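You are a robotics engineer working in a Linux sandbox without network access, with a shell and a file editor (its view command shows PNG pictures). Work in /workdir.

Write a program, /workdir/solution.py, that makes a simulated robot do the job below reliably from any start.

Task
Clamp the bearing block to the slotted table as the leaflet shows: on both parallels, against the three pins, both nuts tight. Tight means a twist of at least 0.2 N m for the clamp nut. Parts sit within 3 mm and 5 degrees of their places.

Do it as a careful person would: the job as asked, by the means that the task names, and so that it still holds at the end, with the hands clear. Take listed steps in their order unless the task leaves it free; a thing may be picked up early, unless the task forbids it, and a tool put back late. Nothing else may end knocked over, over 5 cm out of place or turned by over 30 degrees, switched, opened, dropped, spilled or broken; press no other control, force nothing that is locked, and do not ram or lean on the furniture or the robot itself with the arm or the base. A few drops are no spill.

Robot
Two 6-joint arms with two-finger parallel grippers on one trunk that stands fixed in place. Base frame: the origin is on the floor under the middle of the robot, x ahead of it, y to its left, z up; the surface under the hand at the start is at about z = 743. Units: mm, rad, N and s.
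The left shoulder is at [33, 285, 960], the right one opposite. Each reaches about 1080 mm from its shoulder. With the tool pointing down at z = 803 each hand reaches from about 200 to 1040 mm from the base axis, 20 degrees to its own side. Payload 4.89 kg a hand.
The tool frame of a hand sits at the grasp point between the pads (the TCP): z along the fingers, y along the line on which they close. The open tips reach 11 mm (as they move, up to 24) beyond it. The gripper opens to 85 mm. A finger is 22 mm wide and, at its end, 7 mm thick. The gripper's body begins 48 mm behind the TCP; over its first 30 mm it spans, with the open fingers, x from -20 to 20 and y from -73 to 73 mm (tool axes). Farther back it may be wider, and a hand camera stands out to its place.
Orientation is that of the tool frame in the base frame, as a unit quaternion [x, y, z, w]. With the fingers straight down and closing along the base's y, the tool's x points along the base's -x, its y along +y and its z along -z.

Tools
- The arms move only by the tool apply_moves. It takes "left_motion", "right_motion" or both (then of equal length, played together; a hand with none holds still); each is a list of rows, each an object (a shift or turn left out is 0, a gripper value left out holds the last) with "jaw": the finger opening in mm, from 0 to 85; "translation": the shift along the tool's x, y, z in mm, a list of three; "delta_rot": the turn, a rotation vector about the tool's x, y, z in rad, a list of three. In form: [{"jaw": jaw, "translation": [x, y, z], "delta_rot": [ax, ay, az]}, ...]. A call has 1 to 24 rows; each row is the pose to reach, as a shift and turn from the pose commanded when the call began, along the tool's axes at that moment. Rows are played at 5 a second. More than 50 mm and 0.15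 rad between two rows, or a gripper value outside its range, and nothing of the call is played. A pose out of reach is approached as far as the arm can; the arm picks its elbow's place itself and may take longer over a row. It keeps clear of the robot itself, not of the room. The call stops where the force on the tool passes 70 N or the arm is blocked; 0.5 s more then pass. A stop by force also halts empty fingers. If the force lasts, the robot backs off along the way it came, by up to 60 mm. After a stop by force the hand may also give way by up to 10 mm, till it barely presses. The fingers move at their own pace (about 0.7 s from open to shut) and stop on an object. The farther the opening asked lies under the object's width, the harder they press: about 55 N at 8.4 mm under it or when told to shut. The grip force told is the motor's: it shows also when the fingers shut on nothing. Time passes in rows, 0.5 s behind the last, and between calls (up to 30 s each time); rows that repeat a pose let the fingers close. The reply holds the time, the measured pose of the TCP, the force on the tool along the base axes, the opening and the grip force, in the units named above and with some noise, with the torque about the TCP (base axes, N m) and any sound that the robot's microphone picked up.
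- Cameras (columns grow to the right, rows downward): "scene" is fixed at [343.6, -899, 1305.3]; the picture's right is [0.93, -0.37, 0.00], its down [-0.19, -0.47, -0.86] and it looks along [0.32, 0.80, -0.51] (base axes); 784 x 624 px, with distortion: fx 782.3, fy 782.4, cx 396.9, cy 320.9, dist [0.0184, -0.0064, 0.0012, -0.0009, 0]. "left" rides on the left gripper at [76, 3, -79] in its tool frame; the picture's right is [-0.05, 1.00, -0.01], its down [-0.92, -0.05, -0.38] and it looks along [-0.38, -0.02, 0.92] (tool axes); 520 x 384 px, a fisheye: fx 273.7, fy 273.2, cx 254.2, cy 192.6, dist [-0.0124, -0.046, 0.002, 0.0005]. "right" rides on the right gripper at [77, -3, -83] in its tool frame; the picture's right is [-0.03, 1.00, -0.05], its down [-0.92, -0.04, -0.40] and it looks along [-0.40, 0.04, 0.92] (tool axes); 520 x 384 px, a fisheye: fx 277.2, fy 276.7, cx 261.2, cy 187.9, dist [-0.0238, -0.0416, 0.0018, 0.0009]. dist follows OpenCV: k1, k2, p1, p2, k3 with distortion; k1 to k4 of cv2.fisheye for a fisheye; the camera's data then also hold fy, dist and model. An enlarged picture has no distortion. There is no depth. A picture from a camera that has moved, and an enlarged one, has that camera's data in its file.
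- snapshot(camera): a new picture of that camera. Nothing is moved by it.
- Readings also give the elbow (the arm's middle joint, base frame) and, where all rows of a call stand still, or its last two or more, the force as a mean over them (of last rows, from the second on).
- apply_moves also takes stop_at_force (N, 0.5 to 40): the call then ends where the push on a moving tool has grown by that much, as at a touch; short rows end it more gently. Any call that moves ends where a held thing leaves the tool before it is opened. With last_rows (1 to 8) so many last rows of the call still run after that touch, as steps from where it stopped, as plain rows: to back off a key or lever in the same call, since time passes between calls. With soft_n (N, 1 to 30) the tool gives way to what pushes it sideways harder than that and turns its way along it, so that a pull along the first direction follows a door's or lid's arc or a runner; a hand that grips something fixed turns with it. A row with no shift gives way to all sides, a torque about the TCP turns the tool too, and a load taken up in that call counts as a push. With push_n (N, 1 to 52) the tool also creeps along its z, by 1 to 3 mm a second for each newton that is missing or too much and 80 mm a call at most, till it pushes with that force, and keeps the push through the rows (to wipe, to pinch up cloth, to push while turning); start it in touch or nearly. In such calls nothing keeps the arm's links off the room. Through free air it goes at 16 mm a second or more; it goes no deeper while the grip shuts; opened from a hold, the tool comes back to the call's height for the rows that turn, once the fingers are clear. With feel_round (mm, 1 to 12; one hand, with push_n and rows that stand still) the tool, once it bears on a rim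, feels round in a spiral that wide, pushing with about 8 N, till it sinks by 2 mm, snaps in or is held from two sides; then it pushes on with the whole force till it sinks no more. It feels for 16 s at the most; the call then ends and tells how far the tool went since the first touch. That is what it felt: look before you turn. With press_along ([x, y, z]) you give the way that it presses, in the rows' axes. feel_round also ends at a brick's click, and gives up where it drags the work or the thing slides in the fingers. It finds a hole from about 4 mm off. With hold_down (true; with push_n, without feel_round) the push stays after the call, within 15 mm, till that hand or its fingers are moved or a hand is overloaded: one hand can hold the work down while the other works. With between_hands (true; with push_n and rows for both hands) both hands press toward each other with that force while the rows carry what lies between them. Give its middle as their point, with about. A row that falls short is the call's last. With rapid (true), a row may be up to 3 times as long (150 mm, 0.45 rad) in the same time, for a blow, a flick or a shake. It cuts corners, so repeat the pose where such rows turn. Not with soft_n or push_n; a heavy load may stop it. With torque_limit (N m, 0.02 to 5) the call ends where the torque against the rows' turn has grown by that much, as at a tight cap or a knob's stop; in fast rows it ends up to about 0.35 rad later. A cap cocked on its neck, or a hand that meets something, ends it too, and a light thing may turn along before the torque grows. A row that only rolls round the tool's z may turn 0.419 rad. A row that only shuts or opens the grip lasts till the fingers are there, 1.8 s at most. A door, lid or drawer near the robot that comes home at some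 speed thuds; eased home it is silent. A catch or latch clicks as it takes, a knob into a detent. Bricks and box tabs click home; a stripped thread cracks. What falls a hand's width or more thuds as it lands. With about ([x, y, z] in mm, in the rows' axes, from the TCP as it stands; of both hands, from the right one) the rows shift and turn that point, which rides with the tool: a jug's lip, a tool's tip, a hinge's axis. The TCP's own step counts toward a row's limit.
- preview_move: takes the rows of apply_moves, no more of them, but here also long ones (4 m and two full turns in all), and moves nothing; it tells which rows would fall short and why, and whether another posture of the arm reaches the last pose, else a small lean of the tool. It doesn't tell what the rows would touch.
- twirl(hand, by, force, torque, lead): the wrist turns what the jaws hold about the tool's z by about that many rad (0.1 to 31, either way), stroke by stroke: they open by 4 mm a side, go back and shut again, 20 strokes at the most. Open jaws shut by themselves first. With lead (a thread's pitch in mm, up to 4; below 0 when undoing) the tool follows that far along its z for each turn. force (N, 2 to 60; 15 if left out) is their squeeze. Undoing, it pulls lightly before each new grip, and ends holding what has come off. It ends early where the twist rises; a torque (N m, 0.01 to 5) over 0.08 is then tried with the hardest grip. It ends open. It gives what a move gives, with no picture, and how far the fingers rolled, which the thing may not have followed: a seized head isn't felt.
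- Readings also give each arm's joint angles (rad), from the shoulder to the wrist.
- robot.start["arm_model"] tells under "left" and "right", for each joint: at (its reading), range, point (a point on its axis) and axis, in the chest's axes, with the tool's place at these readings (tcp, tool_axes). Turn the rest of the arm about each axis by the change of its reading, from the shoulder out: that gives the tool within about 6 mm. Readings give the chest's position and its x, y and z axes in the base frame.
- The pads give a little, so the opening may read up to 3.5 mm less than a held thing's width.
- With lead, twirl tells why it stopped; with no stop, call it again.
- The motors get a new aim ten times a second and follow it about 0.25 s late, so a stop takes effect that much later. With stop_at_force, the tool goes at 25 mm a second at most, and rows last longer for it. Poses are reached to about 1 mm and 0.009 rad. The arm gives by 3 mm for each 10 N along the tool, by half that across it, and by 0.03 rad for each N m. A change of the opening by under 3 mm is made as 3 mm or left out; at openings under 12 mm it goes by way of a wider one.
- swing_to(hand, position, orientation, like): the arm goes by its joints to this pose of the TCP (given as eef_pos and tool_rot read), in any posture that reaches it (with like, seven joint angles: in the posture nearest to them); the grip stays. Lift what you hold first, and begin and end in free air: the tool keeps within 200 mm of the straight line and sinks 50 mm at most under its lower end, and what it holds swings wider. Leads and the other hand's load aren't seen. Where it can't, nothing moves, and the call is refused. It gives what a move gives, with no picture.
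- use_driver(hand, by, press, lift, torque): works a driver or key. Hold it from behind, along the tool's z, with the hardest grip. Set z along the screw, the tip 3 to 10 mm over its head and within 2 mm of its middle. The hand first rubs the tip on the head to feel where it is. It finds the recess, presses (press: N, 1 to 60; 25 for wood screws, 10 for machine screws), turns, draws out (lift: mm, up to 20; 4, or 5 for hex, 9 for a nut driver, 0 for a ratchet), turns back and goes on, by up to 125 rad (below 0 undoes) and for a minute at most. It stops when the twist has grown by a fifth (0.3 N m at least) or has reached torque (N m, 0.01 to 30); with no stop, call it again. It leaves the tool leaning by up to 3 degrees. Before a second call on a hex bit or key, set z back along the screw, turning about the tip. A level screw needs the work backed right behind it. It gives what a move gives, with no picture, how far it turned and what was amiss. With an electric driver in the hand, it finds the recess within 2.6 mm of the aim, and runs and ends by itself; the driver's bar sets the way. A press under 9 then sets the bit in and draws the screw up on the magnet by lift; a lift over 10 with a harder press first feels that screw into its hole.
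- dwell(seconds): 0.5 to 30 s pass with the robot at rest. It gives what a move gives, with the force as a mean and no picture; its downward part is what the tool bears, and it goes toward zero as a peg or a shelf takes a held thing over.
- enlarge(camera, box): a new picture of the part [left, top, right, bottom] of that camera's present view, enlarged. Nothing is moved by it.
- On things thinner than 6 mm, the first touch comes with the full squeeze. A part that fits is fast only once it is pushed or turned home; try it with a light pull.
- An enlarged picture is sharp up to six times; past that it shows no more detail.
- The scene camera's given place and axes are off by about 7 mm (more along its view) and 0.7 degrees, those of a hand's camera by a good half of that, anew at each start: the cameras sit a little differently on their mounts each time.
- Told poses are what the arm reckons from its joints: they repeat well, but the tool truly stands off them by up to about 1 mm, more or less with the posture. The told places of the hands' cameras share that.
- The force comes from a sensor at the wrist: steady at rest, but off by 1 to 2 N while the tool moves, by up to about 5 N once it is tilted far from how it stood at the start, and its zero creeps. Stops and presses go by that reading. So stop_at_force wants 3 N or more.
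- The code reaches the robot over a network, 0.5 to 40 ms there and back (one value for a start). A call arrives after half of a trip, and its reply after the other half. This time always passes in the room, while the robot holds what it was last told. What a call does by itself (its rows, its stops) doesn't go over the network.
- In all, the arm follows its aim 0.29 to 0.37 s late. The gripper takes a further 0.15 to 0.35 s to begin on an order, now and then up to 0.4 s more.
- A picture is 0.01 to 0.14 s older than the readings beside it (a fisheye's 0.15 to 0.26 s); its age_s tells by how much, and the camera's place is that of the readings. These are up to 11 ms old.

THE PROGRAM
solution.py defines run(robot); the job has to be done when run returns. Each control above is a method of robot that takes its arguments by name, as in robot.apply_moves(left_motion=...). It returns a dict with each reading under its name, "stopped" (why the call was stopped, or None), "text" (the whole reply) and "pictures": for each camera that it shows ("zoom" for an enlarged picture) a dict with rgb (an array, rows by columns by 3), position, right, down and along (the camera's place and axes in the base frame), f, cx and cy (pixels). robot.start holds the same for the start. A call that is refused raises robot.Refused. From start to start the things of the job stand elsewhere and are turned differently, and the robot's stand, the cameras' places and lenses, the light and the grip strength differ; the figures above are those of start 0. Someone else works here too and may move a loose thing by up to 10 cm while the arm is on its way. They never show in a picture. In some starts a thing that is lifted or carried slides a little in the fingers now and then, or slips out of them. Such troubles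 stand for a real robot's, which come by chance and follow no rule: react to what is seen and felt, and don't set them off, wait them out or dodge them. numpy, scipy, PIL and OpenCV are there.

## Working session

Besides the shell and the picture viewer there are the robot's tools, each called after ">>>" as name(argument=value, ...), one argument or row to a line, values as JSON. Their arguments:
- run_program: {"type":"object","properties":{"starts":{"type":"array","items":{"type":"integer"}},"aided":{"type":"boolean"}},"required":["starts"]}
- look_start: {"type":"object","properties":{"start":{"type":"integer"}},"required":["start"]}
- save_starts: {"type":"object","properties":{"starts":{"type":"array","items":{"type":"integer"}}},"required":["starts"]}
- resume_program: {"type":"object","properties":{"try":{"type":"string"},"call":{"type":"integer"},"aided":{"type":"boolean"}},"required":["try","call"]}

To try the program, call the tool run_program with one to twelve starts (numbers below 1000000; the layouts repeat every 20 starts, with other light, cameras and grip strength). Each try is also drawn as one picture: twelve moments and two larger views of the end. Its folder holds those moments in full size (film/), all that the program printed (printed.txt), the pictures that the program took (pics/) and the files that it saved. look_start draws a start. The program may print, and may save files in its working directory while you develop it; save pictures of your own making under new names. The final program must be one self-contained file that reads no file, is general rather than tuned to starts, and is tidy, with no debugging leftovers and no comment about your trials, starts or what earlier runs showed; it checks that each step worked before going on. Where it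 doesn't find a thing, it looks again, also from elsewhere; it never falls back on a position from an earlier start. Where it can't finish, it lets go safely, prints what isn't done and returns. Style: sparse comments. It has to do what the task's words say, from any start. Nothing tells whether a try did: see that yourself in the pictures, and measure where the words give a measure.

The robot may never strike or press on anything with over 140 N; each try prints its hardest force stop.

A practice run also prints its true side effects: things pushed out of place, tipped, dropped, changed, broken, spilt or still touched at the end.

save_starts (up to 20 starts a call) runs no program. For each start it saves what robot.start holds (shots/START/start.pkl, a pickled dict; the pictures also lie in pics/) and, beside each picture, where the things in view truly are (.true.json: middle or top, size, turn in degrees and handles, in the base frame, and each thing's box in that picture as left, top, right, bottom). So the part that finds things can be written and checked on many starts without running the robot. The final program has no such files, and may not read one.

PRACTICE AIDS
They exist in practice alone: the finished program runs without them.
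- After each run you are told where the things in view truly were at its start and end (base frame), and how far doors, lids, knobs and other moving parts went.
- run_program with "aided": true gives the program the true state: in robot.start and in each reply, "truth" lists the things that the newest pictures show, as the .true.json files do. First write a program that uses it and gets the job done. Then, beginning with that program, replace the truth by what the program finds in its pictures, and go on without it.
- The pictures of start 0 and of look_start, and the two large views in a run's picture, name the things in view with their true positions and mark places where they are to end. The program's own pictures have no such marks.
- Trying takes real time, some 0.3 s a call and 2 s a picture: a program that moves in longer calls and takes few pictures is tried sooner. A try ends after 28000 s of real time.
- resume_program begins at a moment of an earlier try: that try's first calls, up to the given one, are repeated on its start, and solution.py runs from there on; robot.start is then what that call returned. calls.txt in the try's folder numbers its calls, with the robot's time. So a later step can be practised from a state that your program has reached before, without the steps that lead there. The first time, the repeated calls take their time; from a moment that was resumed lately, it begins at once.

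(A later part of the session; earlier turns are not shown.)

```bash
cd /workdir && cat src/a_core.py src/b_parts.py src/c_view.py
```

```text
"""Clamps the bearing block to the slotted table, step by step as the leaflet shows."""
import contextlib
import itertools

import cv2
import numpy as np
from scipy import ndimage, spatial
from scipy.spatial.transform import Rotation

X, Y, Z = np.eye(3)


# ---------------------------------------------------------------- poses

def pose(at=(0, 0, 0), turn=(0, 0, 0)):
    T = np.eye(4)
    T[:3, :3] = Rotation.from_rotvec(np.array(turn, float)).as_matrix()
    T[:3, 3] = at
    return T


def flat(x, y, z, yaw=0.0):
    return pose((x, y, z), (0, 0, yaw))


def inv(T):
    return np.linalg.inv(T)


def apply(T, points):
    return np.asarray(points) @ T[:3, :3].T + T[:3, 3]


def shifted(T, by):
    T = T.copy()
    T[:3, 3] += by
    return T


def turned(T, turn, about=None):
    about = T[:3, 3] if about is None else np.asarray(about)
    return pose(about, turn) @ shifted(T, -about)


def rotvec(T):
    return Rotation.from_matrix(T[:3, :3]).as_rotvec()


def norm(v):
    return np.sqrt(np.einsum("...i,...i", v, v))


def unit(v):
    return v / np.maximum(norm(v), 1e-9)[..., None]


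def heading(v):
    return np.arctan2(v[1], v[0])


def wrap(angle, period=2 * np.pi):
    return (angle + period / 2) % period - period / 2


def swing(a, b):
    """The shortest turn that takes direction a to direction b."""
    axis = np.cross(a, b)
    return unit(axis) * np.arctan2(norm(axis), a @ b)


DOWN = pose(turn=np.pi * Y)


# ---------------------------------------------------------------- shapes

def rect(x0, x1, y0, y1):
    (x0, x1), (y0, y1) = sorted((x0, x1)), sorted((y0, y1))
    return np.array([[x0, y0], [x1, y0], [x1, y1], [x0, y1]], float)


def disc(r, x=0.0, y=0.0, stretch=0.0, sides=24):
    a = (np.arange(sides) + 0.5) * 2 * np.pi / sides
    return np.c_[x + r * np.cos(a) + stretch * np.sign(np.cos(a)), y + r * np.sin(a)]


def outward(outline):
    along = unit(np.roll(outline, -1, 0) - outline)
    return np.c_[along[:, 1], -along[:, 0], np.zeros(len(along))]


class Shape:
    """Convex prisms (outline, bottom, top) with rims of holes (outline, height, facing)."""

    def __init__(self, prisms, rims=(), scale=1.0, spacing=2.0):
        self.planes, self.corners, self.rims = [], [], []
        lines = []
        for outline, low, high in prisms:
            outline, low, high = outline * scale, low * scale, high * scale
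            sides = outward(outline)
            foot, top = (np.c_[outline, np.full(len(outline), z)] for z in (low, high))
            self.planes.append((np.vstack([sides, Z, -Z]), np.r_[(sides * foot).sum(1), high, -low]))
            self.corners.append(np.vstack([foot, top]))
            for i in range(len(outline)):
                lines += [(foot[i - 1], foot[i], sides[i - 1], -Z, 0), (top[i - 1], top[i], sides[i - 1], Z, 0),
                          (foot[i], top[i], sides[i - 1], sides[i], 0)]
        for outline, z, facing in rims:
            ring = np.c_[outline, np.full(len(outline), z)] * scale
            self.rims.append(ring)
            lines += [(ring[i - 1], ring[i], facing * Z, facing * Z, 1) for i in range(len(ring))]
        self.hull = np.vstack(self.corners)
        self.low, self.high = self.hull.min(0), self.hull.max(0)
        self.middle = (self.low + self.high) / 2
        self.radius = norm(self.hull - self.middle).max()
        self.sample_edges(lines, spacing * scale)

    def sample_edges(self, lines, spacing):
        rows = []
        for a, b, one, other, rim in lines:
            n = max(1, round(norm(b - a) / spacing))
            rows += [np.r_[a + (b - a) * (i + 0.5) / n, unit(b - a), one, other, rim, norm(b - a) / n]
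                     for i in range(n)]
        rows = np.array(rows)
        at, one, other = rows[:, :3], rows[:, 6:9], rows[:, 9:12]
        a, b, c = (self.distance(at + 0.05 * d) < -0.01 for d in (one - other, other - one, one + other))
        rows = rows[~((a ^ b) & ~c | a & b & c)]
        self.points, self.tangents, self.one, self.other = (rows[:, i:i + 3] for i in (0, 3, 6, 9))
        self.on_rim, self.lengths = rows[:, 12] > 0, rows[:, 13]
        self.smooth = ((self.one * self.other).sum(1) > 0.8) & ~self.on_rim

    def distance(self, points):
        """A lower bound on the distance to the surface, negative inside."""
        columns = np.reshape(points, (-1, 3)).T
        away = np.min([(n @ columns - d[:, None]).max(0) for n, d in self.planes], axis=0)
        return away.reshape(np.shape(points)[:-1])

    def hides(self, eye, points, grow=-0.05):
        hidden = np.zeros(len(points), bool)
        for normals, offsets in self.planes:
            start = normals @ eye - offsets - grow
            rate = (points - eye) @ normals.T + 1e-9
            cut = -start / rate
            hidden |= np.where(rate < 0, cut, 0).max(1) < np.minimum(np.where(rate > 0, cut, 1).min(1), 1)
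        return hidden

    def visible_edges(self, eye):
        sight = eye - self.points
        one, other = (sight * self.one).sum(1) > 0, (sight * self.other).sum(1) > 0
        index = np.flatnonzero(np.where(self.smooth, one ^ other, one | other))
        index = index[~self.hides(eye, self.points[index])]
        return index, (one ^ other)[index]


# ---------------------------------------------------------------- the set-up, in mm at scale 1
# Table axes: x to the robot's right along the slots, y away from it, z up from the bench.

LEDGE, UNDERCUT, TOP = 13, 20.5, 28
HOLES = ((-51, 19), (-28, 31), (28, 31))
PITCH = 1.25
SIGNS = (1, -1)
# The leaflet's steps, and where the foot of each part belongs.
STEPS = {"pin": [(x, y, LEDGE) for x, y in HOLES],
         "bolt": [(64 * i, 0, LEDGE) for i in SIGNS],
         "parallel": [(0, 16 * i, TOP) for i in SIGNS],
         "block": [(0, 0, 42)],
         "packer": [(105 * i, 0, TOP) for i in SIGNS],
         "strap": [(72 * i, 0, 62) for i in SIGNS],
         "nut": [(64 * i, 0, 74) for i in SIGNS]}


def blunt(a, b, cut=1.8):
    return np.array([[a, cut - b], [a, b - cut], [a - cut, b], [cut - a, b],
                     [-a, b - cut], [-a, cut - b], [cut - a, -b], [a - cut, -b]])


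def table_shape(scale, detailed=True):
    prisms = [(rect(-154, 154, -75, 75), 0, LEDGE)]
    prisms += [(rect(i * 80, i * 110, j * 75, j * 97), 0, 8) for i in SIGNS for j in SIGNS]
    if not detailed:
        return Shape(prisms + [(rect(-132, 132, -75, 75), LEDGE, TOP)], (), scale, 4)
    for j in SIGNS:
        prisms += [(rect(-132, 132, j * a, j * b), UNDERCUT, TOP) for a, b in ((5.3, 46.7), (57.2, 75))]
        prisms += [(rect(-132, 132, j * a, j * b), LEDGE, UNDERCUT) for a, b in ((9.7, 42.3), (61.7, 75))]
        prisms += [(disc(5.5, i * 95, j * 87, sides=12), 8, 15) for i in SIGNS]
    return Shape(prisms, [(disc(6.3, x, y), TOP, 1) for x, y in HOLES], scale, 4)


def through(outlines, height):
    return [(outline, z, facing) for outline in outlines for z, facing in ((0, -1), (height, 1))]


STRAP = np.array([[-38, -12], [27, -12], [38, -7], [38, 7], [27, 12], [-38, 12]], float)
DRAWINGS = {
    "pin": ([(disc(5.95), 0.4, 41.6)], []),
    "bolt": ([(blunt(13, 8.4), 0, 6.5), (disc(3.95), 6.5, 68.2)], []),
    "parallel": ([(rect(-40, 40, -6, 6), 0, 14)], []),
    "block": ([(blunt(45, 25), 0, 20)],
              through([disc(13.1)] + [disc(3.3, 23 * i, 15 * j, sides=12) for i in SIGNS for j in SIGNS], 20)),
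    "packer": ([(rect(a, b, -13, 13), 0, h) for a, b, h in ((-19, -7, 44), (-7, 7, 34), (7, 19, 22))], []),
    "strap": ([(STRAP, 0, 12)], through([disc(4.5, 6, 0, 11.6)], 12)),
    "nut": ([(disc(11), 0, 4), (disc(13.8), 4, 14)], through([disc(4.6)], 14)),
    "small nut": ([(disc(9), 0, 4), (disc(11.2), 4, 13)], through([disc(3.7)], 13)),
    "dowel block": ([(blunt(65, 22), 0, 22)], [(disc(6.5, x), 22, 1) for x in (-45, 0, 45)]),
}
ROUND = ("pin", "nut", "small nut")
# The half turns that leave a part as it was, and the faces it can lie on, as directions that then point down.
SAME = {"pin": [X], "bolt": [Z], "parallel": [X, Y, Z], "block": [X, Y, Z], "strap": [X], "dowel block": [Z]}
OTHER_FACES = {"pin": [X], "bolt": [(0, 1, 0.072), (1, 0, 0.147)], "parallel": [Y], "block": [Y], "strap": [Y],
               "packer": [Y, -Y, -X, (0.66, 0, 0.75)], "nut": [Z, X]}
SHEET = Shape([(rect(-210, 210, 0, 297), -1, 0)], spacing=8)
SHEET_LEAN = pose((0, 0, 4), np.radians(60) * X)
STAND = Shape([(np.array([[0, 0], [195, 0], [195, 262], [148, 262]], float), -211, 211)], spacing=10)
# What bounds the room over the bench that the table is bolted to.
WALLS = Shape([(rect(-740, -640, -900, 540), 0, 900), (rect(-640, 1100, 440, 540), 0, 900),
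               (rect(620, 1100, 190, 440), 0, 270)], spacing=400)


def resting(shape, face):
    """The pose in which a shape lies on that face, its middle over the origin."""
    face = unit(np.array(face, float))
    T = pose(turn=np.pi * X if face[2] > 0.999 else swing(face, -Z))
    corners = apply(T, np.vstack(shape.corners))
    return shifted(T, -np.r_[(corners.min(0) + corners.max(0))[:2] / 2, corners[:, 2].min()])


class Thing:
    """A shape at a pose. score: the share of its edges that was seen; place: where it has been fitted."""

    def __init__(self, kind, shape, T, score=0.0):
        self.kind, self.shape, self.T, self.score, self.place = kind, shape, T, score, None

    def at(self, T):
        return Thing(self.kind, self.shape, T)

    @property
    def middle(self):
        return apply(self.T, self.shape.middle)

    @property
    def points(self):
        return apply(self.T, self.shape.points)

    def distance(self, points):
        return self.shape.distance(apply(inv(self.T), points))

    def overlaps(self, other, depth=1.0):
        return min(self.distance(other.points).min(), other.distance(self.points).min()) < -depth

    def hides(self, eye, points, grow=-0.05):
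        toward = self.middle - eye
        hidden = (unit(points - eye) @ toward) ** 2 > toward @ toward - (self.shape.radius + grow) ** 2
        if hidden.any():
            hidden[hidden] = self.shape.hides(apply(inv(self.T), eye), apply(inv(self.T), points[hidden]), grow)
        return hidden


def flips(thing):
    return [np.eye(4)] + [turned(np.eye(4), np.pi * axis, thing.shape.middle) for axis in SAME.get(thing.kind, [])]


def alike(thing):
    """The moves, in its own frame, that leave a part as it was."""
    spins = np.radians(np.arange(0, 360, 20)) if thing.kind in ROUND else [0]
    return [flip @ flat(0, 0, 0, spin) for flip in flips(thing) for spin in spins]


class Beyond:
    """Keeps edges out of a fit that lie far from the point that matters."""

    def __init__(self, point, radius):
        self.point, self.radius = point, radius

    def hides(self, eye, points):
        return norm(points - self.point) > self.radius


# ---------------------------------------------------------------- the gripper

FROM_HAND = np.eye(4)[[2, 0, 1, 3]]
PALM = np.array(list(itertools.product((-35, 35), (-66, -100), (-20, 24))))
HANDS = {}


def fingertip(opening):
    """How far the tips reach beyond the TCP."""
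    return np.sqrt(57.5 ** 2 - (opening - 11) ** 2 / 4) - 33.1


def bar(a, b, half):
    a, b = np.array(a), np.array(b)
    side = unit(b - a)[::-1] * [half, -half]
    return [a + side, b + side, b - side, a - side]


def hand_shape(opening):
    """Outlines in the tool's (y, z), drawn out along its x; FROM_HAND takes them to the tool frame."""
    opening = round(opening)
    if opening not in HANDS:
        tip = np.array([opening / 2, fingertip(opening)])
        finger = [(tip + rect(0, 7, -38, 0), 11),
                  (tip + [[2, -2], [9.5, -2], [15, -35], [2, -35]], 8),
                  (tip + [[1, -38], [16, -33], [32, -46], [32, -57], [1, -52]], 14),
                  (bar(tip + [7.5, -42], [13, -78], 7), 19.5),
                  (bar(tip + [26, -51], [55 + 0.1 * opening, -62 - 0.3 * opening], 8), 14),
                  (rect(30, 73, -95, -58), 14)]
        pieces = [(np.array(outline) * [side, 1], -half, half) for outline, half in finger for side in SIGNS]
        pieces += [(rect(-30, 30, -80, -48), -20, 20), (rect(-40, 40, -200, -62), -38, 38),
                   (rect(-20, 20, -125, -60), 56, 100), (rect(-18, 18, -130, -70), -62, -38)]
        HANDS[opening] = Shape([(cv2.convexHull(np.float32(outline))[:, 0].astype(float), low, high)
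                                for outline, low, high in pieces], spacing=15)
    return HANDS[opening]


# ---------------------------------------------------------------- pictures

class View:
    """A picture and its camera. For a hand's camera, arm.fix corrects the told place."""

    def __init__(self, picture, arm=None):
        self.arm = arm
        self.rgb = np.asarray(picture["rgb"])
        self.told = np.eye(4)
        self.told[:3] = np.array([picture[key] for key in ("right", "down", "along", "position")]).T
        self.focal = np.array([picture["f"], picture.get("fy", picture["f"])])
        self.centre = np.array([picture["cx"], picture["cy"]]) - 0.5
        self.model, self.dist = picture.get("model"), picture.get("dist")
        self.soft = cv2.GaussianBlur(self.rgb.astype(np.float32), (0, 0), 0.8) + 25
        self.odd = -5 * greenness(self.tones)
        self.opening = arm.opening if arm else None
        self.mask_hand()

    @property
    def tones(self):
        return np.log(self.soft)

    @property
    def camera(self):
        return shifted(self.told, self.arm.bias) @ self.arm.fix if self.arm else self.told

    @property
    def eye(self):
        return self.camera[:3, 3]

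    @property
    def tool(self):
        return shifted(self.told, self.arm.bias) @ inv(self.arm.mount)

    def project(self, points):
        p = apply(inv(self.camera), points)
        r, k = np.maximum(np.hypot(p[..., 0], p[..., 1]), 1e-9), self.dist
        if self.model == "fisheye":
            a = np.minimum(np.arctan2(r, p[..., 2]), 1.4)
            aa = a * a
            xy = p[..., :2] * (a * (1 + aa * (k[0] + aa * (k[1] + aa * (k[2] + aa * k[3])))) / r)[..., None]
        else:
            xy = p[..., :2] / np.maximum(p[..., 2], 0.2 * r)[..., None]
            if self.model:
                rr = np.minimum((xy * xy).sum(-1, keepdims=True), 1)
                xy = xy * (1 + rr * (k[0] + rr * k[1]) + 2 * (xy @ [k[3], k[2]])[..., None]) + rr * [k[3], k[2]]
        return xy * self.focal + self.centre

    def mask_hand(self):
        """Notes how far each pixel lies from the camera's own hand and from the picture's border."""
        free = np.zeros(self.rgb.shape[:2], np.uint8)
        free[1:-1, 1:-1] = 1
        if self.model == "fisheye":
            free &= cv2.circle(0 * free, tuple(int(c) for c in self.centre), int(self.focal[0]), 1, -1)
        if self.arm:
            for corners in hand_shape(self.opening).corners[:10] + [PALM]:
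                pixels = self.project(apply(self.tool @ FROM_HAND, corners))
                cv2.fillConvexPoly(free, cv2.convexHull(np.int32(pixels.round())), 0)
        self.room = cv2.distanceTransform(free, cv2.DIST_L2, 3)

    def covers(self, pixels, margin=4):
        return sample(self.room, pixels) > margin


def sample(image, pixels):
    if pixels.ndim == 2:
        return sample(image, pixels[None])[0] if len(pixels) else np.zeros((0,) + image.shape[2:])
    return cv2.remap(image, pixels.astype(np.float32), None, cv2.INTER_LINEAR, borderMode=cv2.BORDER_REPLICATE)


def find_edges(view, pixels, normals, span, against_bench=False):
    """For each pixel, the offset along its normal to the best edge near it, and that edge's contrast."""
    steps = np.arange(-np.ceil(span) - 2, np.ceil(span) + 3)
    across = pixels[:, None] + steps[:, None] * normals[:, None]
    side = (normals[:, ::-1] * [1, -1])[:, None]
    strips = [sample(view.soft, across + k * side) for k in (-1.5, 0, 1.5)]
    mean = sum(strips) / 3
    level = mean[:, 2:-2].mean(-1)
    slope = contrast(mean[:, 2:] - mean[:, :-2])
    askew = contrast(strips[2] - strips[0])[:, 2:-2] / 1.5
    before, here, after = slope[:, :-2], slope[:, 1:-1], slope[:, 2:]
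    strength = here / level * ((here >= before) & (here > after) & (askew < 0.6 * here + 0.01 * level))
    if against_bench:
        odd = sample(view.odd, across)
        strength *= ramp(odd[:, :-4] - odd[:, 4:], 0.1, 0.4)
    best = np.arange(len(pixels)), (strength * np.exp(-1.4 * (steps[2:-2] / span) ** 2)).argmax(1)
    bend = np.minimum(before[best] - 2 * here[best] + after[best], -1e-6)
    return steps[2:-2][best[1]] + np.clip(0.5 * (before[best] - after[best]) / bend, -0.5, 0.5), strength[best]


def contrast(change):
    grey = change.mean(-1)
    return np.sqrt(grey ** 2 + 2 * ((change - grey[..., None]) ** 2).sum(-1))


def greenness(tones):
    return tones[..., 1] - (tones[..., 0] + tones[..., 2]) / 2


def ramp(value, low, high):
    return np.clip((value - low) / (high - low), 0, 1)


class Match:
    """The edges that a shape at pose T should show in a view, paired with those found within span mm."""

    def __init__(self, view, shape, T, span, others=(), against_bench=False):
        self.view = view
        index, outline = shape.visible_edges(apply(inv(T), view.eye))
        points = apply(T, shape.points[index])
        pixels = view.project(points)
        along = view.project(points + 0.1 * shape.tangents[index] @ T[:3, :3].T) - pixels
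        length = 10 * norm(along) * shape.lengths[index]
        self.px_per_mm = view.focal[0] / norm(apply(T, shape.middle) - view.eye)
        self.span = max(1.5, span * self.px_per_mm)
        keep = view.covers(pixels, 2 + view.focal[0] / 130) & (outline | (not against_bench))
        for other in others:
            if keep.any():
                keep[keep] = ~other.hides(view.eye, points[keep])
        self.share = length[keep].sum() / max(length.sum(), 1e-9)
        self.points, self.length, self.outline = shape.points[index[keep]], length[keep], outline[keep]
        self.normals = unit(along[keep])[:, ::-1] * [1, -1]
        outside = view.project(points + 0.1 * (shape.one + shape.other)[index] @ T[:3, :3].T) - pixels
        self.normals[(self.normals * outside[keep]).sum(1) < 0] *= -1
        self.offsets = strength = np.zeros(0)
        if keep.any():
            self.offsets, strength = find_edges(view, pixels[keep], self.normals, self.span, against_bench)
        self.found = pixels[keep] + self.offsets[:, None] * self.normals
        self.strength = ramp(strength, 0.025, 0.085)

    def misses(self, T):
        return ((self.view.project(apply(T, self.points)) - self.found) * self.normals).sum(1)

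    def weights(self, misses):
        scatter = np.hypot(0.4, 0.15 * self.px_per_mm)
        return self.strength * self.length / 8 / scatter ** 2 / (1 + (2.5 * misses / self.span) ** 2)

    def support(self):
        """The length of edge that is found where it should be, and the length looked for."""
        weight = self.length * np.where(self.outline, 1, 0.5)
        slack = np.hypot(0.8, 0.5 * self.px_per_mm)
        return (weight * self.strength * ramp(abs(self.offsets), 1.6 * slack, 0.8 * slack)).sum(), weight.sum()


def refine(x, sigma, misses, weights, rounds=3):
    """Reweighted Gauss-Newton on x, which is drawn toward zero with the spread sigma."""
    free = np.flatnonzero(sigma)
    here = misses(x)
    slopes = np.array([(misses(x + 1e-4 * np.eye(len(x))[i]) - here) / 1e-4 for i in free]).T
    prior = 1 / np.asarray(sigma, float)[free] ** 2
    step = np.zeros(len(free))
    for _ in range(rounds):
        w = weights(here + slopes @ step)
        step = -np.linalg.solve(slopes.T @ (slopes * w[:, None]) + np.diag(prior),
                                slopes.T @ (w * here) + prior * x[free])
    x = x.copy()
    x[free] += step
    return x


def weigh(matches, misses):
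    pieces = np.split(misses, np.cumsum([len(m.points) for m in matches]))
    return np.concatenate([m.weights(piece) for m, piece in zip(matches, pieces)] + [np.ones(len(pieces[-1]))])


def support(matches):
    found, wanted = np.sum([m.support() for m in matches] + [(0, 1e-6)], axis=0)
    return found / wanted


def fit(views, things, sigma, spans, others=(), frame=None, against_bench=False):
    """The common move that lays things onto their edges, and the share of their edges that is then found.

    sigma: how far they may shift along and turn about the frame's axes.
    """
    frame = pose(things[0].middle) if frame is None else frame
    pairs = list(itertools.product(views, things))

    def move(y):
        return frame @ pose(y[:3], y[3:]) @ inv(frame)

    def match(span):
        return [Match(view, thing.shape, move(x) @ thing.T, span, [other for other in others if other is not thing],
                      against_bench) for view, thing in pairs]

    def misses(y):
        D = move(y)
        return np.concatenate([m.misses(D @ thing.T) for m, (_, thing) in zip(matches, pairs)])

    x = np.zeros(6)
    for span in spans:
        matches = match(span)
        x = refine(x, sigma, misses, lambda values: weigh(matches, values))
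    return move(x), support(match(1))


def fitted(views, thing, *args, **options):
    D, score = fit(views, [thing], *args, **options)
    return Thing(thing.kind, thing.shape, D @ thing.T, score)
```

```bash
cd /workdir && cat src/d_arm.py src/g_plan.py
```

```text
# ---------------------------------------------------------------- arms

class Trouble(Exception):
    """A step did not work."""


class Dropped(Trouble):
    """The part left the fingers."""


class Mislaid(Trouble):
    """A part is not where it was thought to be."""

    def __init__(self, message, thing):
        super().__init__(message)
        self.thing = thing


class Hopeless(Exception):
    """The job can't be finished."""


def attitude(lean, spin):
    """The tool's orientation: spun about the vertical from DOWN, then leant by a rotation vector."""
    return pose(turn=lean) @ pose(turn=spin * Z) @ DOWN


def lean_and_spin(T):
    lean = swing(-Z, T[:3, 2])
    return lean, heading((pose(turn=-lean) @ T @ DOWN)[:3, 0])


class Arm:
    """One arm. Poses are those it tells plus bias, so that both arms agree on where the table is."""

    def __init__(self, robot, name):
        self.robot, self.name, self.reading = robot, name, robot.start
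        self.side = 1 if name == "left" else -1
        self.bias, self.fix, self.mounts = np.zeros(3), np.eye(4), []
        self.aim = self.tool
        self.note_mount(robot.start["pictures"][name])
        model = robot.start["arm_model"][name]
        point, axis = np.array(model["point"]), np.array(model["axis"])
        self.base = point[0] + robot.start["chest position"]
        self.offset = (point[5] - point[0]) @ axis[1]
        self.length = sum(norm(np.cross(point[b] - point[a], axis[1])) for a, b in ((1, 3), (3, 4)))
        self.wrist_link = abs((point[6] - point[4]) @ axis[5])
        self.hand_length = abs((model["tcp"] - point[5]) @ axis[6])
        self.roll_sign = np.sign(axis[6] @ self.aim[:3, 2])
        self.rest = shifted(DOWN, self.base + [290, -120 * self.side, 90])

    @property
    def tool(self):
        turn = Rotation.from_quat(self.reading[self.name + "_tool_rot"]).as_rotvec()
        return pose(self.reading[self.name + "_eef_pos"] + self.bias, turn)

    @property
    def opening(self):
        return self.reading[self.name + "_opening"]

    @property
    def twist(self):
        return self.reading[self.name + "_torque"][2]

    @property
    def roll(self):
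        return self.roll_sign * self.reading[self.name + "_joint angles"][-1]

    def posture(self, T):
        """For a tool pose: the shoulder's bearing, the wrist's roll, the arm's stretch, the wrist's joints."""
        wrist = T[:3, 3] - self.hand_length * T[:3, 2]
        out = wrist - self.base
        bearing = heading(out) - np.arcsin(np.clip(self.offset / norm(out[:2]), -1, 1))
        across = np.array([-np.sin(bearing), np.cos(bearing), 0])
        link = unit(np.cross(T[:3, 2], across))
        middle = wrist - self.wrist_link * link
        inner = middle - self.offset * across
        roll = np.arctan2(-link @ T[:3, 1], -link @ T[:3, 0])
        return bearing, roll, norm(inner - self.base), np.array([wrist, middle, inner])

    def reaches(self, T, spare=0.0):
        _, roll, stretch, joints = self.posture(T)
        idle_hand = self.rest[:2, 3] * [1, -1]
        return (abs(roll) < 2.95 - spare / 100 and 260 < stretch < self.length - 8 - spare
                and norm(np.vstack([joints, T[:3, 3]])[:, :2] - idle_hand).min() > 210 + spare)

    def between(self, start, end, step=45.0, turn=0.14):
        """Poses from start to end, spinning the way round that the wrist allows."""
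        (lean0, spin0), (lean1, spin1) = lean_and_spin(start), lean_and_spin(end)
        by_joints = sum(self.posture(end)[:2]) - sum(self.posture(start)[:2])
        spin = by_joints + wrap(spin1 - spin0 - by_joints)
        shift = end[:3, 3] - start[:3, 3]
        n = int(max(norm(shift) / step, (abs(spin) + norm(lean1 - lean0)) / turn)) + 1
        return [shifted(attitude(lean0 + f * (lean1 - lean0), spin0 + f * spin), start[:3, 3] + f * shift)
                for f in np.arange(1, n + 1) / n]

    def play(self, poses, jaw=None, **options):
        """Plays the poses as rows; returns why that was stopped, or None."""
        for first in range(0, len(poses), 24):
            batch = poses[first:first + 24]
            rows = [{"translation": D[:3, 3].tolist(), "delta_rot": rotvec(D).tolist()}
                    for D in (inv(self.aim) @ T for T in batch)]
            if jaw is not None:
                rows[0]["jaw"] = float(np.clip(jaw, 0, 85))
            try:
                self.reading = self.robot.apply_moves(**{self.name + "_motion": rows}, **options)
            except self.robot.Refused as refusal:
                raise Trouble(f"a move was refused: {refusal}") from None
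            self.aim = batch[-1]
            if self.reading["stopped"]:
                self.aim = self.tool
                if "left the tool" in self.reading["stopped"]:
                    raise Dropped("a part slipped out of the fingers")
                return self.reading["stopped"]
        return None

    def move(self, stations, jaw=None, step=45.0, **options):
        """Goes by the stations. The arm has a dead band, so one reading corrects the aim only in part."""
        poses = []
        for start, end in zip([self.aim] + list(stations), stations):
            poses += self.between(start, end, step)
        stopped = self.play(poses + poses[-1:] * 2, jaw, **options)
        error = inv(self.aim) @ self.tool
        far = norm(error[:3, 3]) > 1.5 or norm(rotvec(error)) > 0.015
        self.aim = self.tool if far else self.aim @ pose(0.6 * error[:3, 3], 0.4 * rotvec(error))
        return stopped or ("it fell short" if norm(error[:3, 3]) > 8 else None)

    def go(self, *stations, jaw=None, step=45.0):
        stopped = self.move(stations, jaw, step)
        if stopped:
            raise Trouble(f"the {self.name} arm did not get there: {stopped}")

    def feel(self, target, force, step=2.0):
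        """A slow move that ends at a touch; tells whether it did."""
        return bool(self.move([target], None, step, stop_at_force=force))

    def screw(self, angle, lead=0.0, step=0.4, about=None, **options):
        """Turns the tool clockwise, seen from above, and sinks by the lead for each turn."""
        axis = self.aim[:3, 2] if about is None else -Z
        angles = np.linspace(0, angle, int(abs(angle) / step) + 2)[1:]
        return self.play([shifted(turned(self.aim, a * axis, about), -lead * a / (2 * np.pi) * Z) for a in angles],
                         **options)

    def set_jaw(self, opening):
        self.play([self.aim] * 3, opening)

    def note_mount(self, picture):
        told = np.eye(4)
        told[:3] = np.array([picture[key] for key in ("right", "down", "along", "position")]).T
        self.mounts.append(inv(self.tool) @ shifted(told, self.bias))
        mean = np.mean(self.mounts, axis=0)
        self.mount = pose(mean[:3, 3], rotvec(mean))

    def look(self):
        picture = self.robot.snapshot(camera=self.name)["pictures"][self.name]
        self.note_mount(picture)
        return View(picture, self)


# ---------------------------------------------------------------- choosing a grip

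AROUND = [np.array([np.sin(a), np.cos(a), 0]) for a in np.radians([0, 90, 30, 150, 60, 120])]
# Per kind: the point that is gripped, the lines to close along, the width, how far the tips pass the point, a cost.
GRIPS = {
    "pin": [((0, 0, 33), [Y], 12, 10, 0), ((0, 0, 21), [Z], 41, 3, 40)],
    "bolt": [((0, 0, 56), AROUND[:1], 8, 11, 0), ((0, 0, 56), AROUND[1:], 8, 11, 4), ((0, 0, 30), AROUND, 8, 9, 25),
             ((0, 0, 3), [X], 26, 3, 60), ((0, 0, 3), [Y], 17, 3, 60)],
    "parallel": [((x, 0, 8), [Y], 12, 5, abs(x)) for x in (0, 9, -9, 20, -20, 32, -32)]
                + [((x, 0, 7), [Z], 14, 3, 10 + abs(x)) for x in (0, 25, -25)] + [((0, 0, 7), [X], 80, 3, 20)],
    "block": [((x, 0, 11), [Y], 50, 7, 2 * abs(x)) for x in (0, 7, -7, 15, -15)] + [((0, 0, 10), [Z], 20, 7, 10)],
    "packer": [((-3, 0, 24), [Y, -Y], 26, 12, 0), ((-9, 0, 34), [Y, -Y], 26, 6, 10), ((0, 0, 11), [Y, -Y], 26, 6, 25),
               ((0, 0, 14), [X, -X], 38, 7, 15), ((-13, 0, 39), [X, -X], 12, 2.5, 30)],
    "strap": [((x, 0, 7), [Y, -Y], 24, 4, abs(x + 3)) for x in (-3, -12, 6, -21, 15)]
             + [((-12, 0, 6), [Z], 12, 8, 10), ((0, 0, 6), [X], 76, 3, 30)],
    "nut": [((0, 0, 9.5), [Y], 28, 5, 0), ((0, 0, 6.5), [Y], 28, 4, 20), ((8, 0, 7), [Z], 14, 3, 40)],
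}


def lean(T):
    return np.degrees(np.arccos(np.clip(-T[2, 2], -1, 1)))


def grips(kind, scale):
    """The ways to hold a part: their cost, the tool's pose in the part's frame and the width."""
    for point, lines, width, depth, cost in GRIPS[kind]:
        for line, tilt in itertools.product(lines, np.radians(np.arange(0, 360, 7.5))):
            down = X if line[2] else -Z
            T = pose(np.multiply(point, scale))
            T[:3, :3] = np.array([np.cross(line, down), line, down]).T
            for aside, past, extra in ((0, depth, 0), (5, 4, 10), (-5, 4, 10), (8, 3, 16), (-8, 3, 16), (0, 1, 60)):
                pad = pose((aside, 0, past * scale - fingertip(min(width * scale, 85))))
                yield cost + extra, T @ pose(turn=tilt * Y) @ pad, width * scale


class Hop:
    """A way to take a part from one pose to another: each with the opening that has room there."""

    def __init__(self, cost, arm, thing, grip, width, start, end):
        self.cost, self.arm, self.thing, self.grip, self.width = cost, arm, thing, grip, width
        (start, self.opening), (self.end, self.release) = start, end
        self.pick = inv(thing.T) @ start @ grip


class Obstacles:
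    """Things to keep the hand and the wrist off, and loose points of what is not known."""

    def __init__(self, things, clutter=np.zeros((0, 3))):
        clouds = [thing.points for thing in things] + [clutter]
        self.points = np.vstack(clouds)
        self.owners = np.repeat(np.arange(len(clouds)), [len(cloud) for cloud in clouds])
        self.large = [(i, thing, clouds[i][:, 2].max()) for i, thing in enumerate(things) if thing.shape.radius > 60]
        self.margins = np.array([6 * (thing.kind in ("leaflet", "walls")) for thing in things] + [0])
        self.tree = spatial.cKDTree(self.points)

    def gaps(self, T, opening, joints):
        """How far the hand at a tool pose and the wrist's joints stay from each thing."""
        hand = Thing("hand", hand_shape(opening), T @ FROM_HAND)
        gaps, own = np.full(len(self.margins), 99.0), hand.points
        near = np.array(self.tree.query_ball_point(hand.middle, hand.shape.radius + 8), int)
        local = apply(inv(hand.T), self.points[near])
        boxed = ((local > hand.shape.low - 8) & (local < hand.shape.high + 8)).all(1)
        np.minimum.at(gaps, self.owners[near[boxed]], hand.shape.distance(local[boxed]))
        away, nearest = self.tree.query(joints)
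        np.minimum.at(gaps, self.owners[nearest], away - 62)
        for i, thing, top in self.large:
            away = thing.distance(np.vstack([joints, own[own[:, 2] < top + 25]]))
            gaps[i] = min(gaps[i], away[:3].min() - 62, away[3:].min(initial=99))
        return gaps - self.margins


class Planner:
    def __init__(self, bench, arms):
        self.bench, self.arms = bench, arms
        self.tall = Obstacles([bench.leaflet, bench.walls])

    def headroom(self, arm, T, held=None):
        """How far a travelling hand stays from all that is tall; below zero if out of reach."""
        room = self.tall.gaps(T, 85, arm.posture(T)[3]).min()
        if held:
            room = min(room, self.bench.leaflet.distance(apply(T, held.points)).min())
        return room if arm.reaches(T) else -99

    def aloft(self, T, held=None):
        """The pose raised until the hand and what it holds pass over all parts."""
        points = apply(T @ FROM_HAND, hand_shape(12).hull)
        if held:
            points = np.vstack([points, apply(T @ held.T, held.shape.hull)])
        return shifted(T, max(0, self.bench.height + 90 * self.bench.scale + 12 - points[:, 2].min()) * Z)

    def route(self, arm, target, held=None):
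        """Up and across over all parts, clear of the leaflet; a load goes round the table rather than over it."""
        bench = self.bench
        up, over = (self.aloft(T, held) for T in (arm.aim, target))
        direct = arm.between(up, over, 5, 0.02)
        start, end, home = (apply(inv(bench.table.T), T[:3, 3])[:2] for T in (up, over, arm.rest))
        inward = unit(home - (start + end) / 2)
        ways = [[]] + [[(start + end) / 2 + by * inward] for by in (50, 110, 180)]
        ways += [[start + by * inward, end + by * inward] for by in (60, 130)]
        risk = np.ones(bench.bare.shape, np.float32)
        if held:
            risk += 5 * bench.covered([bench.table], 10) + 3 * bench.covered([bench.table], 45)
            risk += 3 * bench.covered(bench.others(), 25)
            ring = [(215 * i, y) for i in SIGNS for y in (-150, 0, 140)] + [(end[0], -150), (end[0], 140)]
            ways += [way for n in (1, 2) for way in itertools.permutations(ring, n)]

        def cost(way):
            corners = np.array([start, *way, end])
            cells = (np.linspace(corners[:-1], corners[1:], 50) - bench.cells[0, 0, :2]) / CELL
            return norm(np.diff(corners, axis=0)) @ sample(risk, cells[..., ::-1]).mean(0)

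        def stations(way):
            corners = apply(bench.table.T, np.c_[[start, *way, end], np.zeros(len(way) + 2)])
            gone = np.cumsum(norm(np.diff(corners, axis=0)) + 1e-6)
            poses = [direct[round(share * (len(direct) - 1))] for share in gone / gone[-1]]
            return [up] + [shifted(T, (at - T[:3, 3]) * [1, 1, 0]) for T, at in zip(poses, corners[1:])]

        def room(route):
            return min(self.headroom(arm, T, held) for a, b in zip(route, route[1:]) for T in arm.between(a, b, 25))

        wanted = min(20, room([up, up]), room([over, over])) - 1
        routes = [stations(way) for way in sorted(ways, key=cost)]
        return next((route for route in routes if room(route) > wanted), None) or max(routes, key=room)

    def stance(self, arm, thing, T, grip, width, obstacles):
        """What it costs to hold a part at a pose, and the best opening there."""
        tool, floor, best = T @ grip, self.bench.height, (np.inf, 0)
        if lean(tool) > (3 if thing.kind == "nut" and T[2, 3] > floor + 65 and T[2, 2] > 0.999 else 58):
            return best
        if apply(tool @ FROM_HAND, hand_shape(width).hull)[:, 2].min() < floor + 1.4 or not arm.reaches(tool, 4):
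            return best
        _, roll, stretch, joints = arm.posture(tool)
        for opening in np.minimum(width + np.array([16, 10, 6]), 85):
            gaps = obstacles.gaps(tool, opening, joints)
            if gaps.min() > 1.5:
                gaps = np.r_[gaps, Thing("hand", hand_shape(opening), grip @ FROM_HAND).distance(thing.shape.points).min()]
            if gaps.min() > 1.5:
                best = min(best, ((np.maximum(7 - gaps, 0) ** 2).sum(), opening))
            if best[0] < 4 or gaps.min() < -4:
                break
        if best[0] == np.inf or joints[:, 2].min() < floor + 72 or not arm.reaches(self.aloft(tool, thing.at(inv(grip))), 2):
            return np.inf, 0
        strain = 8 * ramp(abs(roll), 1, 3) + 10 * ramp(stretch, arm.length - 200, arm.length)
        return best[0] + lean(tool) + strain, best[1]

    def obstacles(self, *left_out):
        return Obstacles(self.bench.others(*left_out), self.bench.clutter)

    def askew(self, thing):
        """Poses that the closing fingers may turn a part into; gripping it so lets the arm reach farther."""
        out = min((thing.middle - arm.base for arm in self.arms), key=norm)
        axis = unit(np.cross(out, Z))
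        return [(cost, turned(thing.T, turn, thing.middle))
                for cost, turn in ((30, 0.1 * axis), (50, 0.2 * axis), (50, 0.35 * Z), (50, -0.35 * Z))]

    def hop(self, thing, ends, limit, askew=False):
        """The cheapest way to bring a part to one of the ends, (cost, poses that it passes) each, or None."""
        obstacles = self.obstacles(thing)
        same = np.array(alike(thing))
        starts = [(cost, [T @ S]) for cost, T in [(0, thing.T)] + askew * self.askew(thing) for S in same]
        ends = [(cost, [T @ S for T in path]) for cost, path in ends for S in same]
        costs = [np.array([cost for cost, _ in side]) for side in (starts, ends)]
        ups = [np.array([path[0][2, :3] for _, path in side]) for side in (starts, ends)]
        options = []
        for cost, grip, width in grips(thing.kind, self.bench.scale):
            leans = [np.degrees(np.arccos(np.clip(-up @ grip[:3, 2], -1, 1))) for up in ups]
            bounds = [c + np.where(angle < 58, angle, np.inf) for c, angle in zip(costs, leans)]
            if width < 82:
                options.append((cost + bounds[0].min() + bounds[1].min(), cost, grip, width, bounds))

        def cheapest(side, bounds, budget):
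            best = budget, None
            for i in np.argsort(bounds):
                if bounds[i] >= best[0]:
                    break
                extra, path = side[i]
                each, openings = zip(*(self.stance(arm, thing, T, grip, width, obstacles) for T in path))
                if extra + max(each) < best[0]:
                    best = extra + max(each), (path[-1], min(openings))
            return best

        found = None
        for (least, cost, grip, width, bounds), arm in itertools.product(sorted(options, key=lambda o: o[0]), self.arms):
            if least >= limit:
                break
            taking, start = cheapest(starts, bounds[0], limit - cost - bounds[1].min())
            leaving, end = cheapest(ends, bounds[1], limit - cost - taking) if start else (0, None)
            if end:
                found = Hop(cost + taking + leaving, arm, thing, grip, width, start, end)
                limit = found.cost - 3
        return found

    def free_spots(self, thing, count=4):
        """Spots of bare bench with room for a part, near the table and within reach of both arms if possible."""
        bench = self.bench
        free = ndimage.binary_closing(bench.bare, np.ones((3, 3))) & ~bench.covered(bench.others(), 0)
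        room = cv2.distanceTransform(np.uint8(free), cv2.DIST_L2, 3) * CELL - thing.shape.radius
        grid = apply(bench.table.T, bench.cells)
        farthest = np.max([norm((grid - arm.base)[..., :2]) for arm in self.arms], axis=0)
        cost = np.where(room > 6, 30 * ramp(room, 40, 6) + 0.3 * np.maximum(farthest - 780, 0), np.inf)
        cost += 0.03 * norm(bench.cells) + 0.3 * np.maximum(560 - grid[..., 0], 0)
        spots = []
        while len(spots) < count and np.isfinite(cost.min()):
            best = np.unravel_index(cost.argmin(), cost.shape)
            spots.append((cost[best], bench.table.T @ pose(bench.cells[best])))
            cost[norm(grid - grid[best]) < 120] = np.inf
        return spots

    def resting_poses(self, thing):
        """Poses on free spots, with their costs: first the upright ones, then those on the side."""
        spots = self.free_spots(thing)
        for faces in ([-Z], [face for face in OTHER_FACES[thing.kind] if face[2] < 0.5]):
            yield [(cost, spot @ flat(0, 0, 0, yaw) @ resting(thing.shape, face)) for cost, spot in spots
                   for face in faces
                   for yaw in np.radians([0] if thing.kind in ROUND and face[2] else np.arange(0, 360, 45))]

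    def detour(self, thing):
        """A way to a free spot, with the part set upright there if one hop can do it."""
        for ends in self.resting_poses(thing):
            found = self.hop(thing, [(cost, [T]) for cost, T in ends], 300, thing.kind not in ROUND) if ends else None
            if found:
                return found
        return None

    def shelf(self, arm, held, width):
        """Where a held part can be put down as it is held, and the opening that lets go of it; or None."""
        obstacles = self.obstacles()
        for ends in self.resting_poses(held):
            for (_, T), S in itertools.product(ends, alike(held)):
                cost, opening = self.stance(arm, held, T @ S, inv(held.T), width, obstacles)
                if cost < 120:
                    return T @ S, opening
        return None


class Place:
    """Where a part belongs; a bolt is set down lead_in away from there."""

    def __init__(self, bench, kind, x, y, z):
        yaw = np.pi if x > 0 and kind in ("packer", "strap") else 0
        self.bench, self.kind, self.side = bench, kind, np.sign(x)
        self.T = bench.table.T @ flat(*np.multiply((x, y, z), bench.scale), yaw)
        self.model = Thing(kind, bench.shapes[kind], self.T)
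        self.lead_in = bench.table.T[:3, 0] * self.side * (81 * bench.scale + 2.5)
        self.path = [shifted(self.T, self.lead_in)] * (kind == "bolt") + [self.T]

    @property
    def thing(self):
        return next((thing for thing in self.bench.things if thing.place is self), None)

    def suits(self, thing, shift, turn):
        """Whether a part sits here to within that shift and turn."""
        if self.kind in ROUND:
            turns = [np.arccos(np.clip((thing.T @ S)[2, 2], -1, 1)) for S in flips(thing)]
        else:
            turns = [norm(rotvec(inv(self.T) @ thing.T @ S)) for S in flips(thing)]
        return norm(thing.middle - self.model.middle) < shift and min(turns) < turn

    def engages(self, thing):
        """Whether a bolt stands in this half of the slot, or a nut on this bolt."""
        x, y, z = apply(inv(self.T), thing.T[:3, 3]) / self.bench.scale
        along = {"bolt": -64 < x * self.side < 80 and z < 3, "nut": abs(x) < 8 and abs(z) < 12}
        return along.get(self.kind, False) and abs(y) < 4 and thing.T[2, 2] > 0.95

    def blockers(self):
        earlier = list(STEPS)[:list(STEPS).index(self.kind) + 1]
        sweep = [shifted(self.T, share * self.lead_in) for share in np.linspace(0, 1, 1 + 4 * (self.kind == "bolt"))]
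        return [thing for T in sweep for thing in self.bench.above(self.model.at(T))
                if not (thing.place and thing.kind in earlier)]
```

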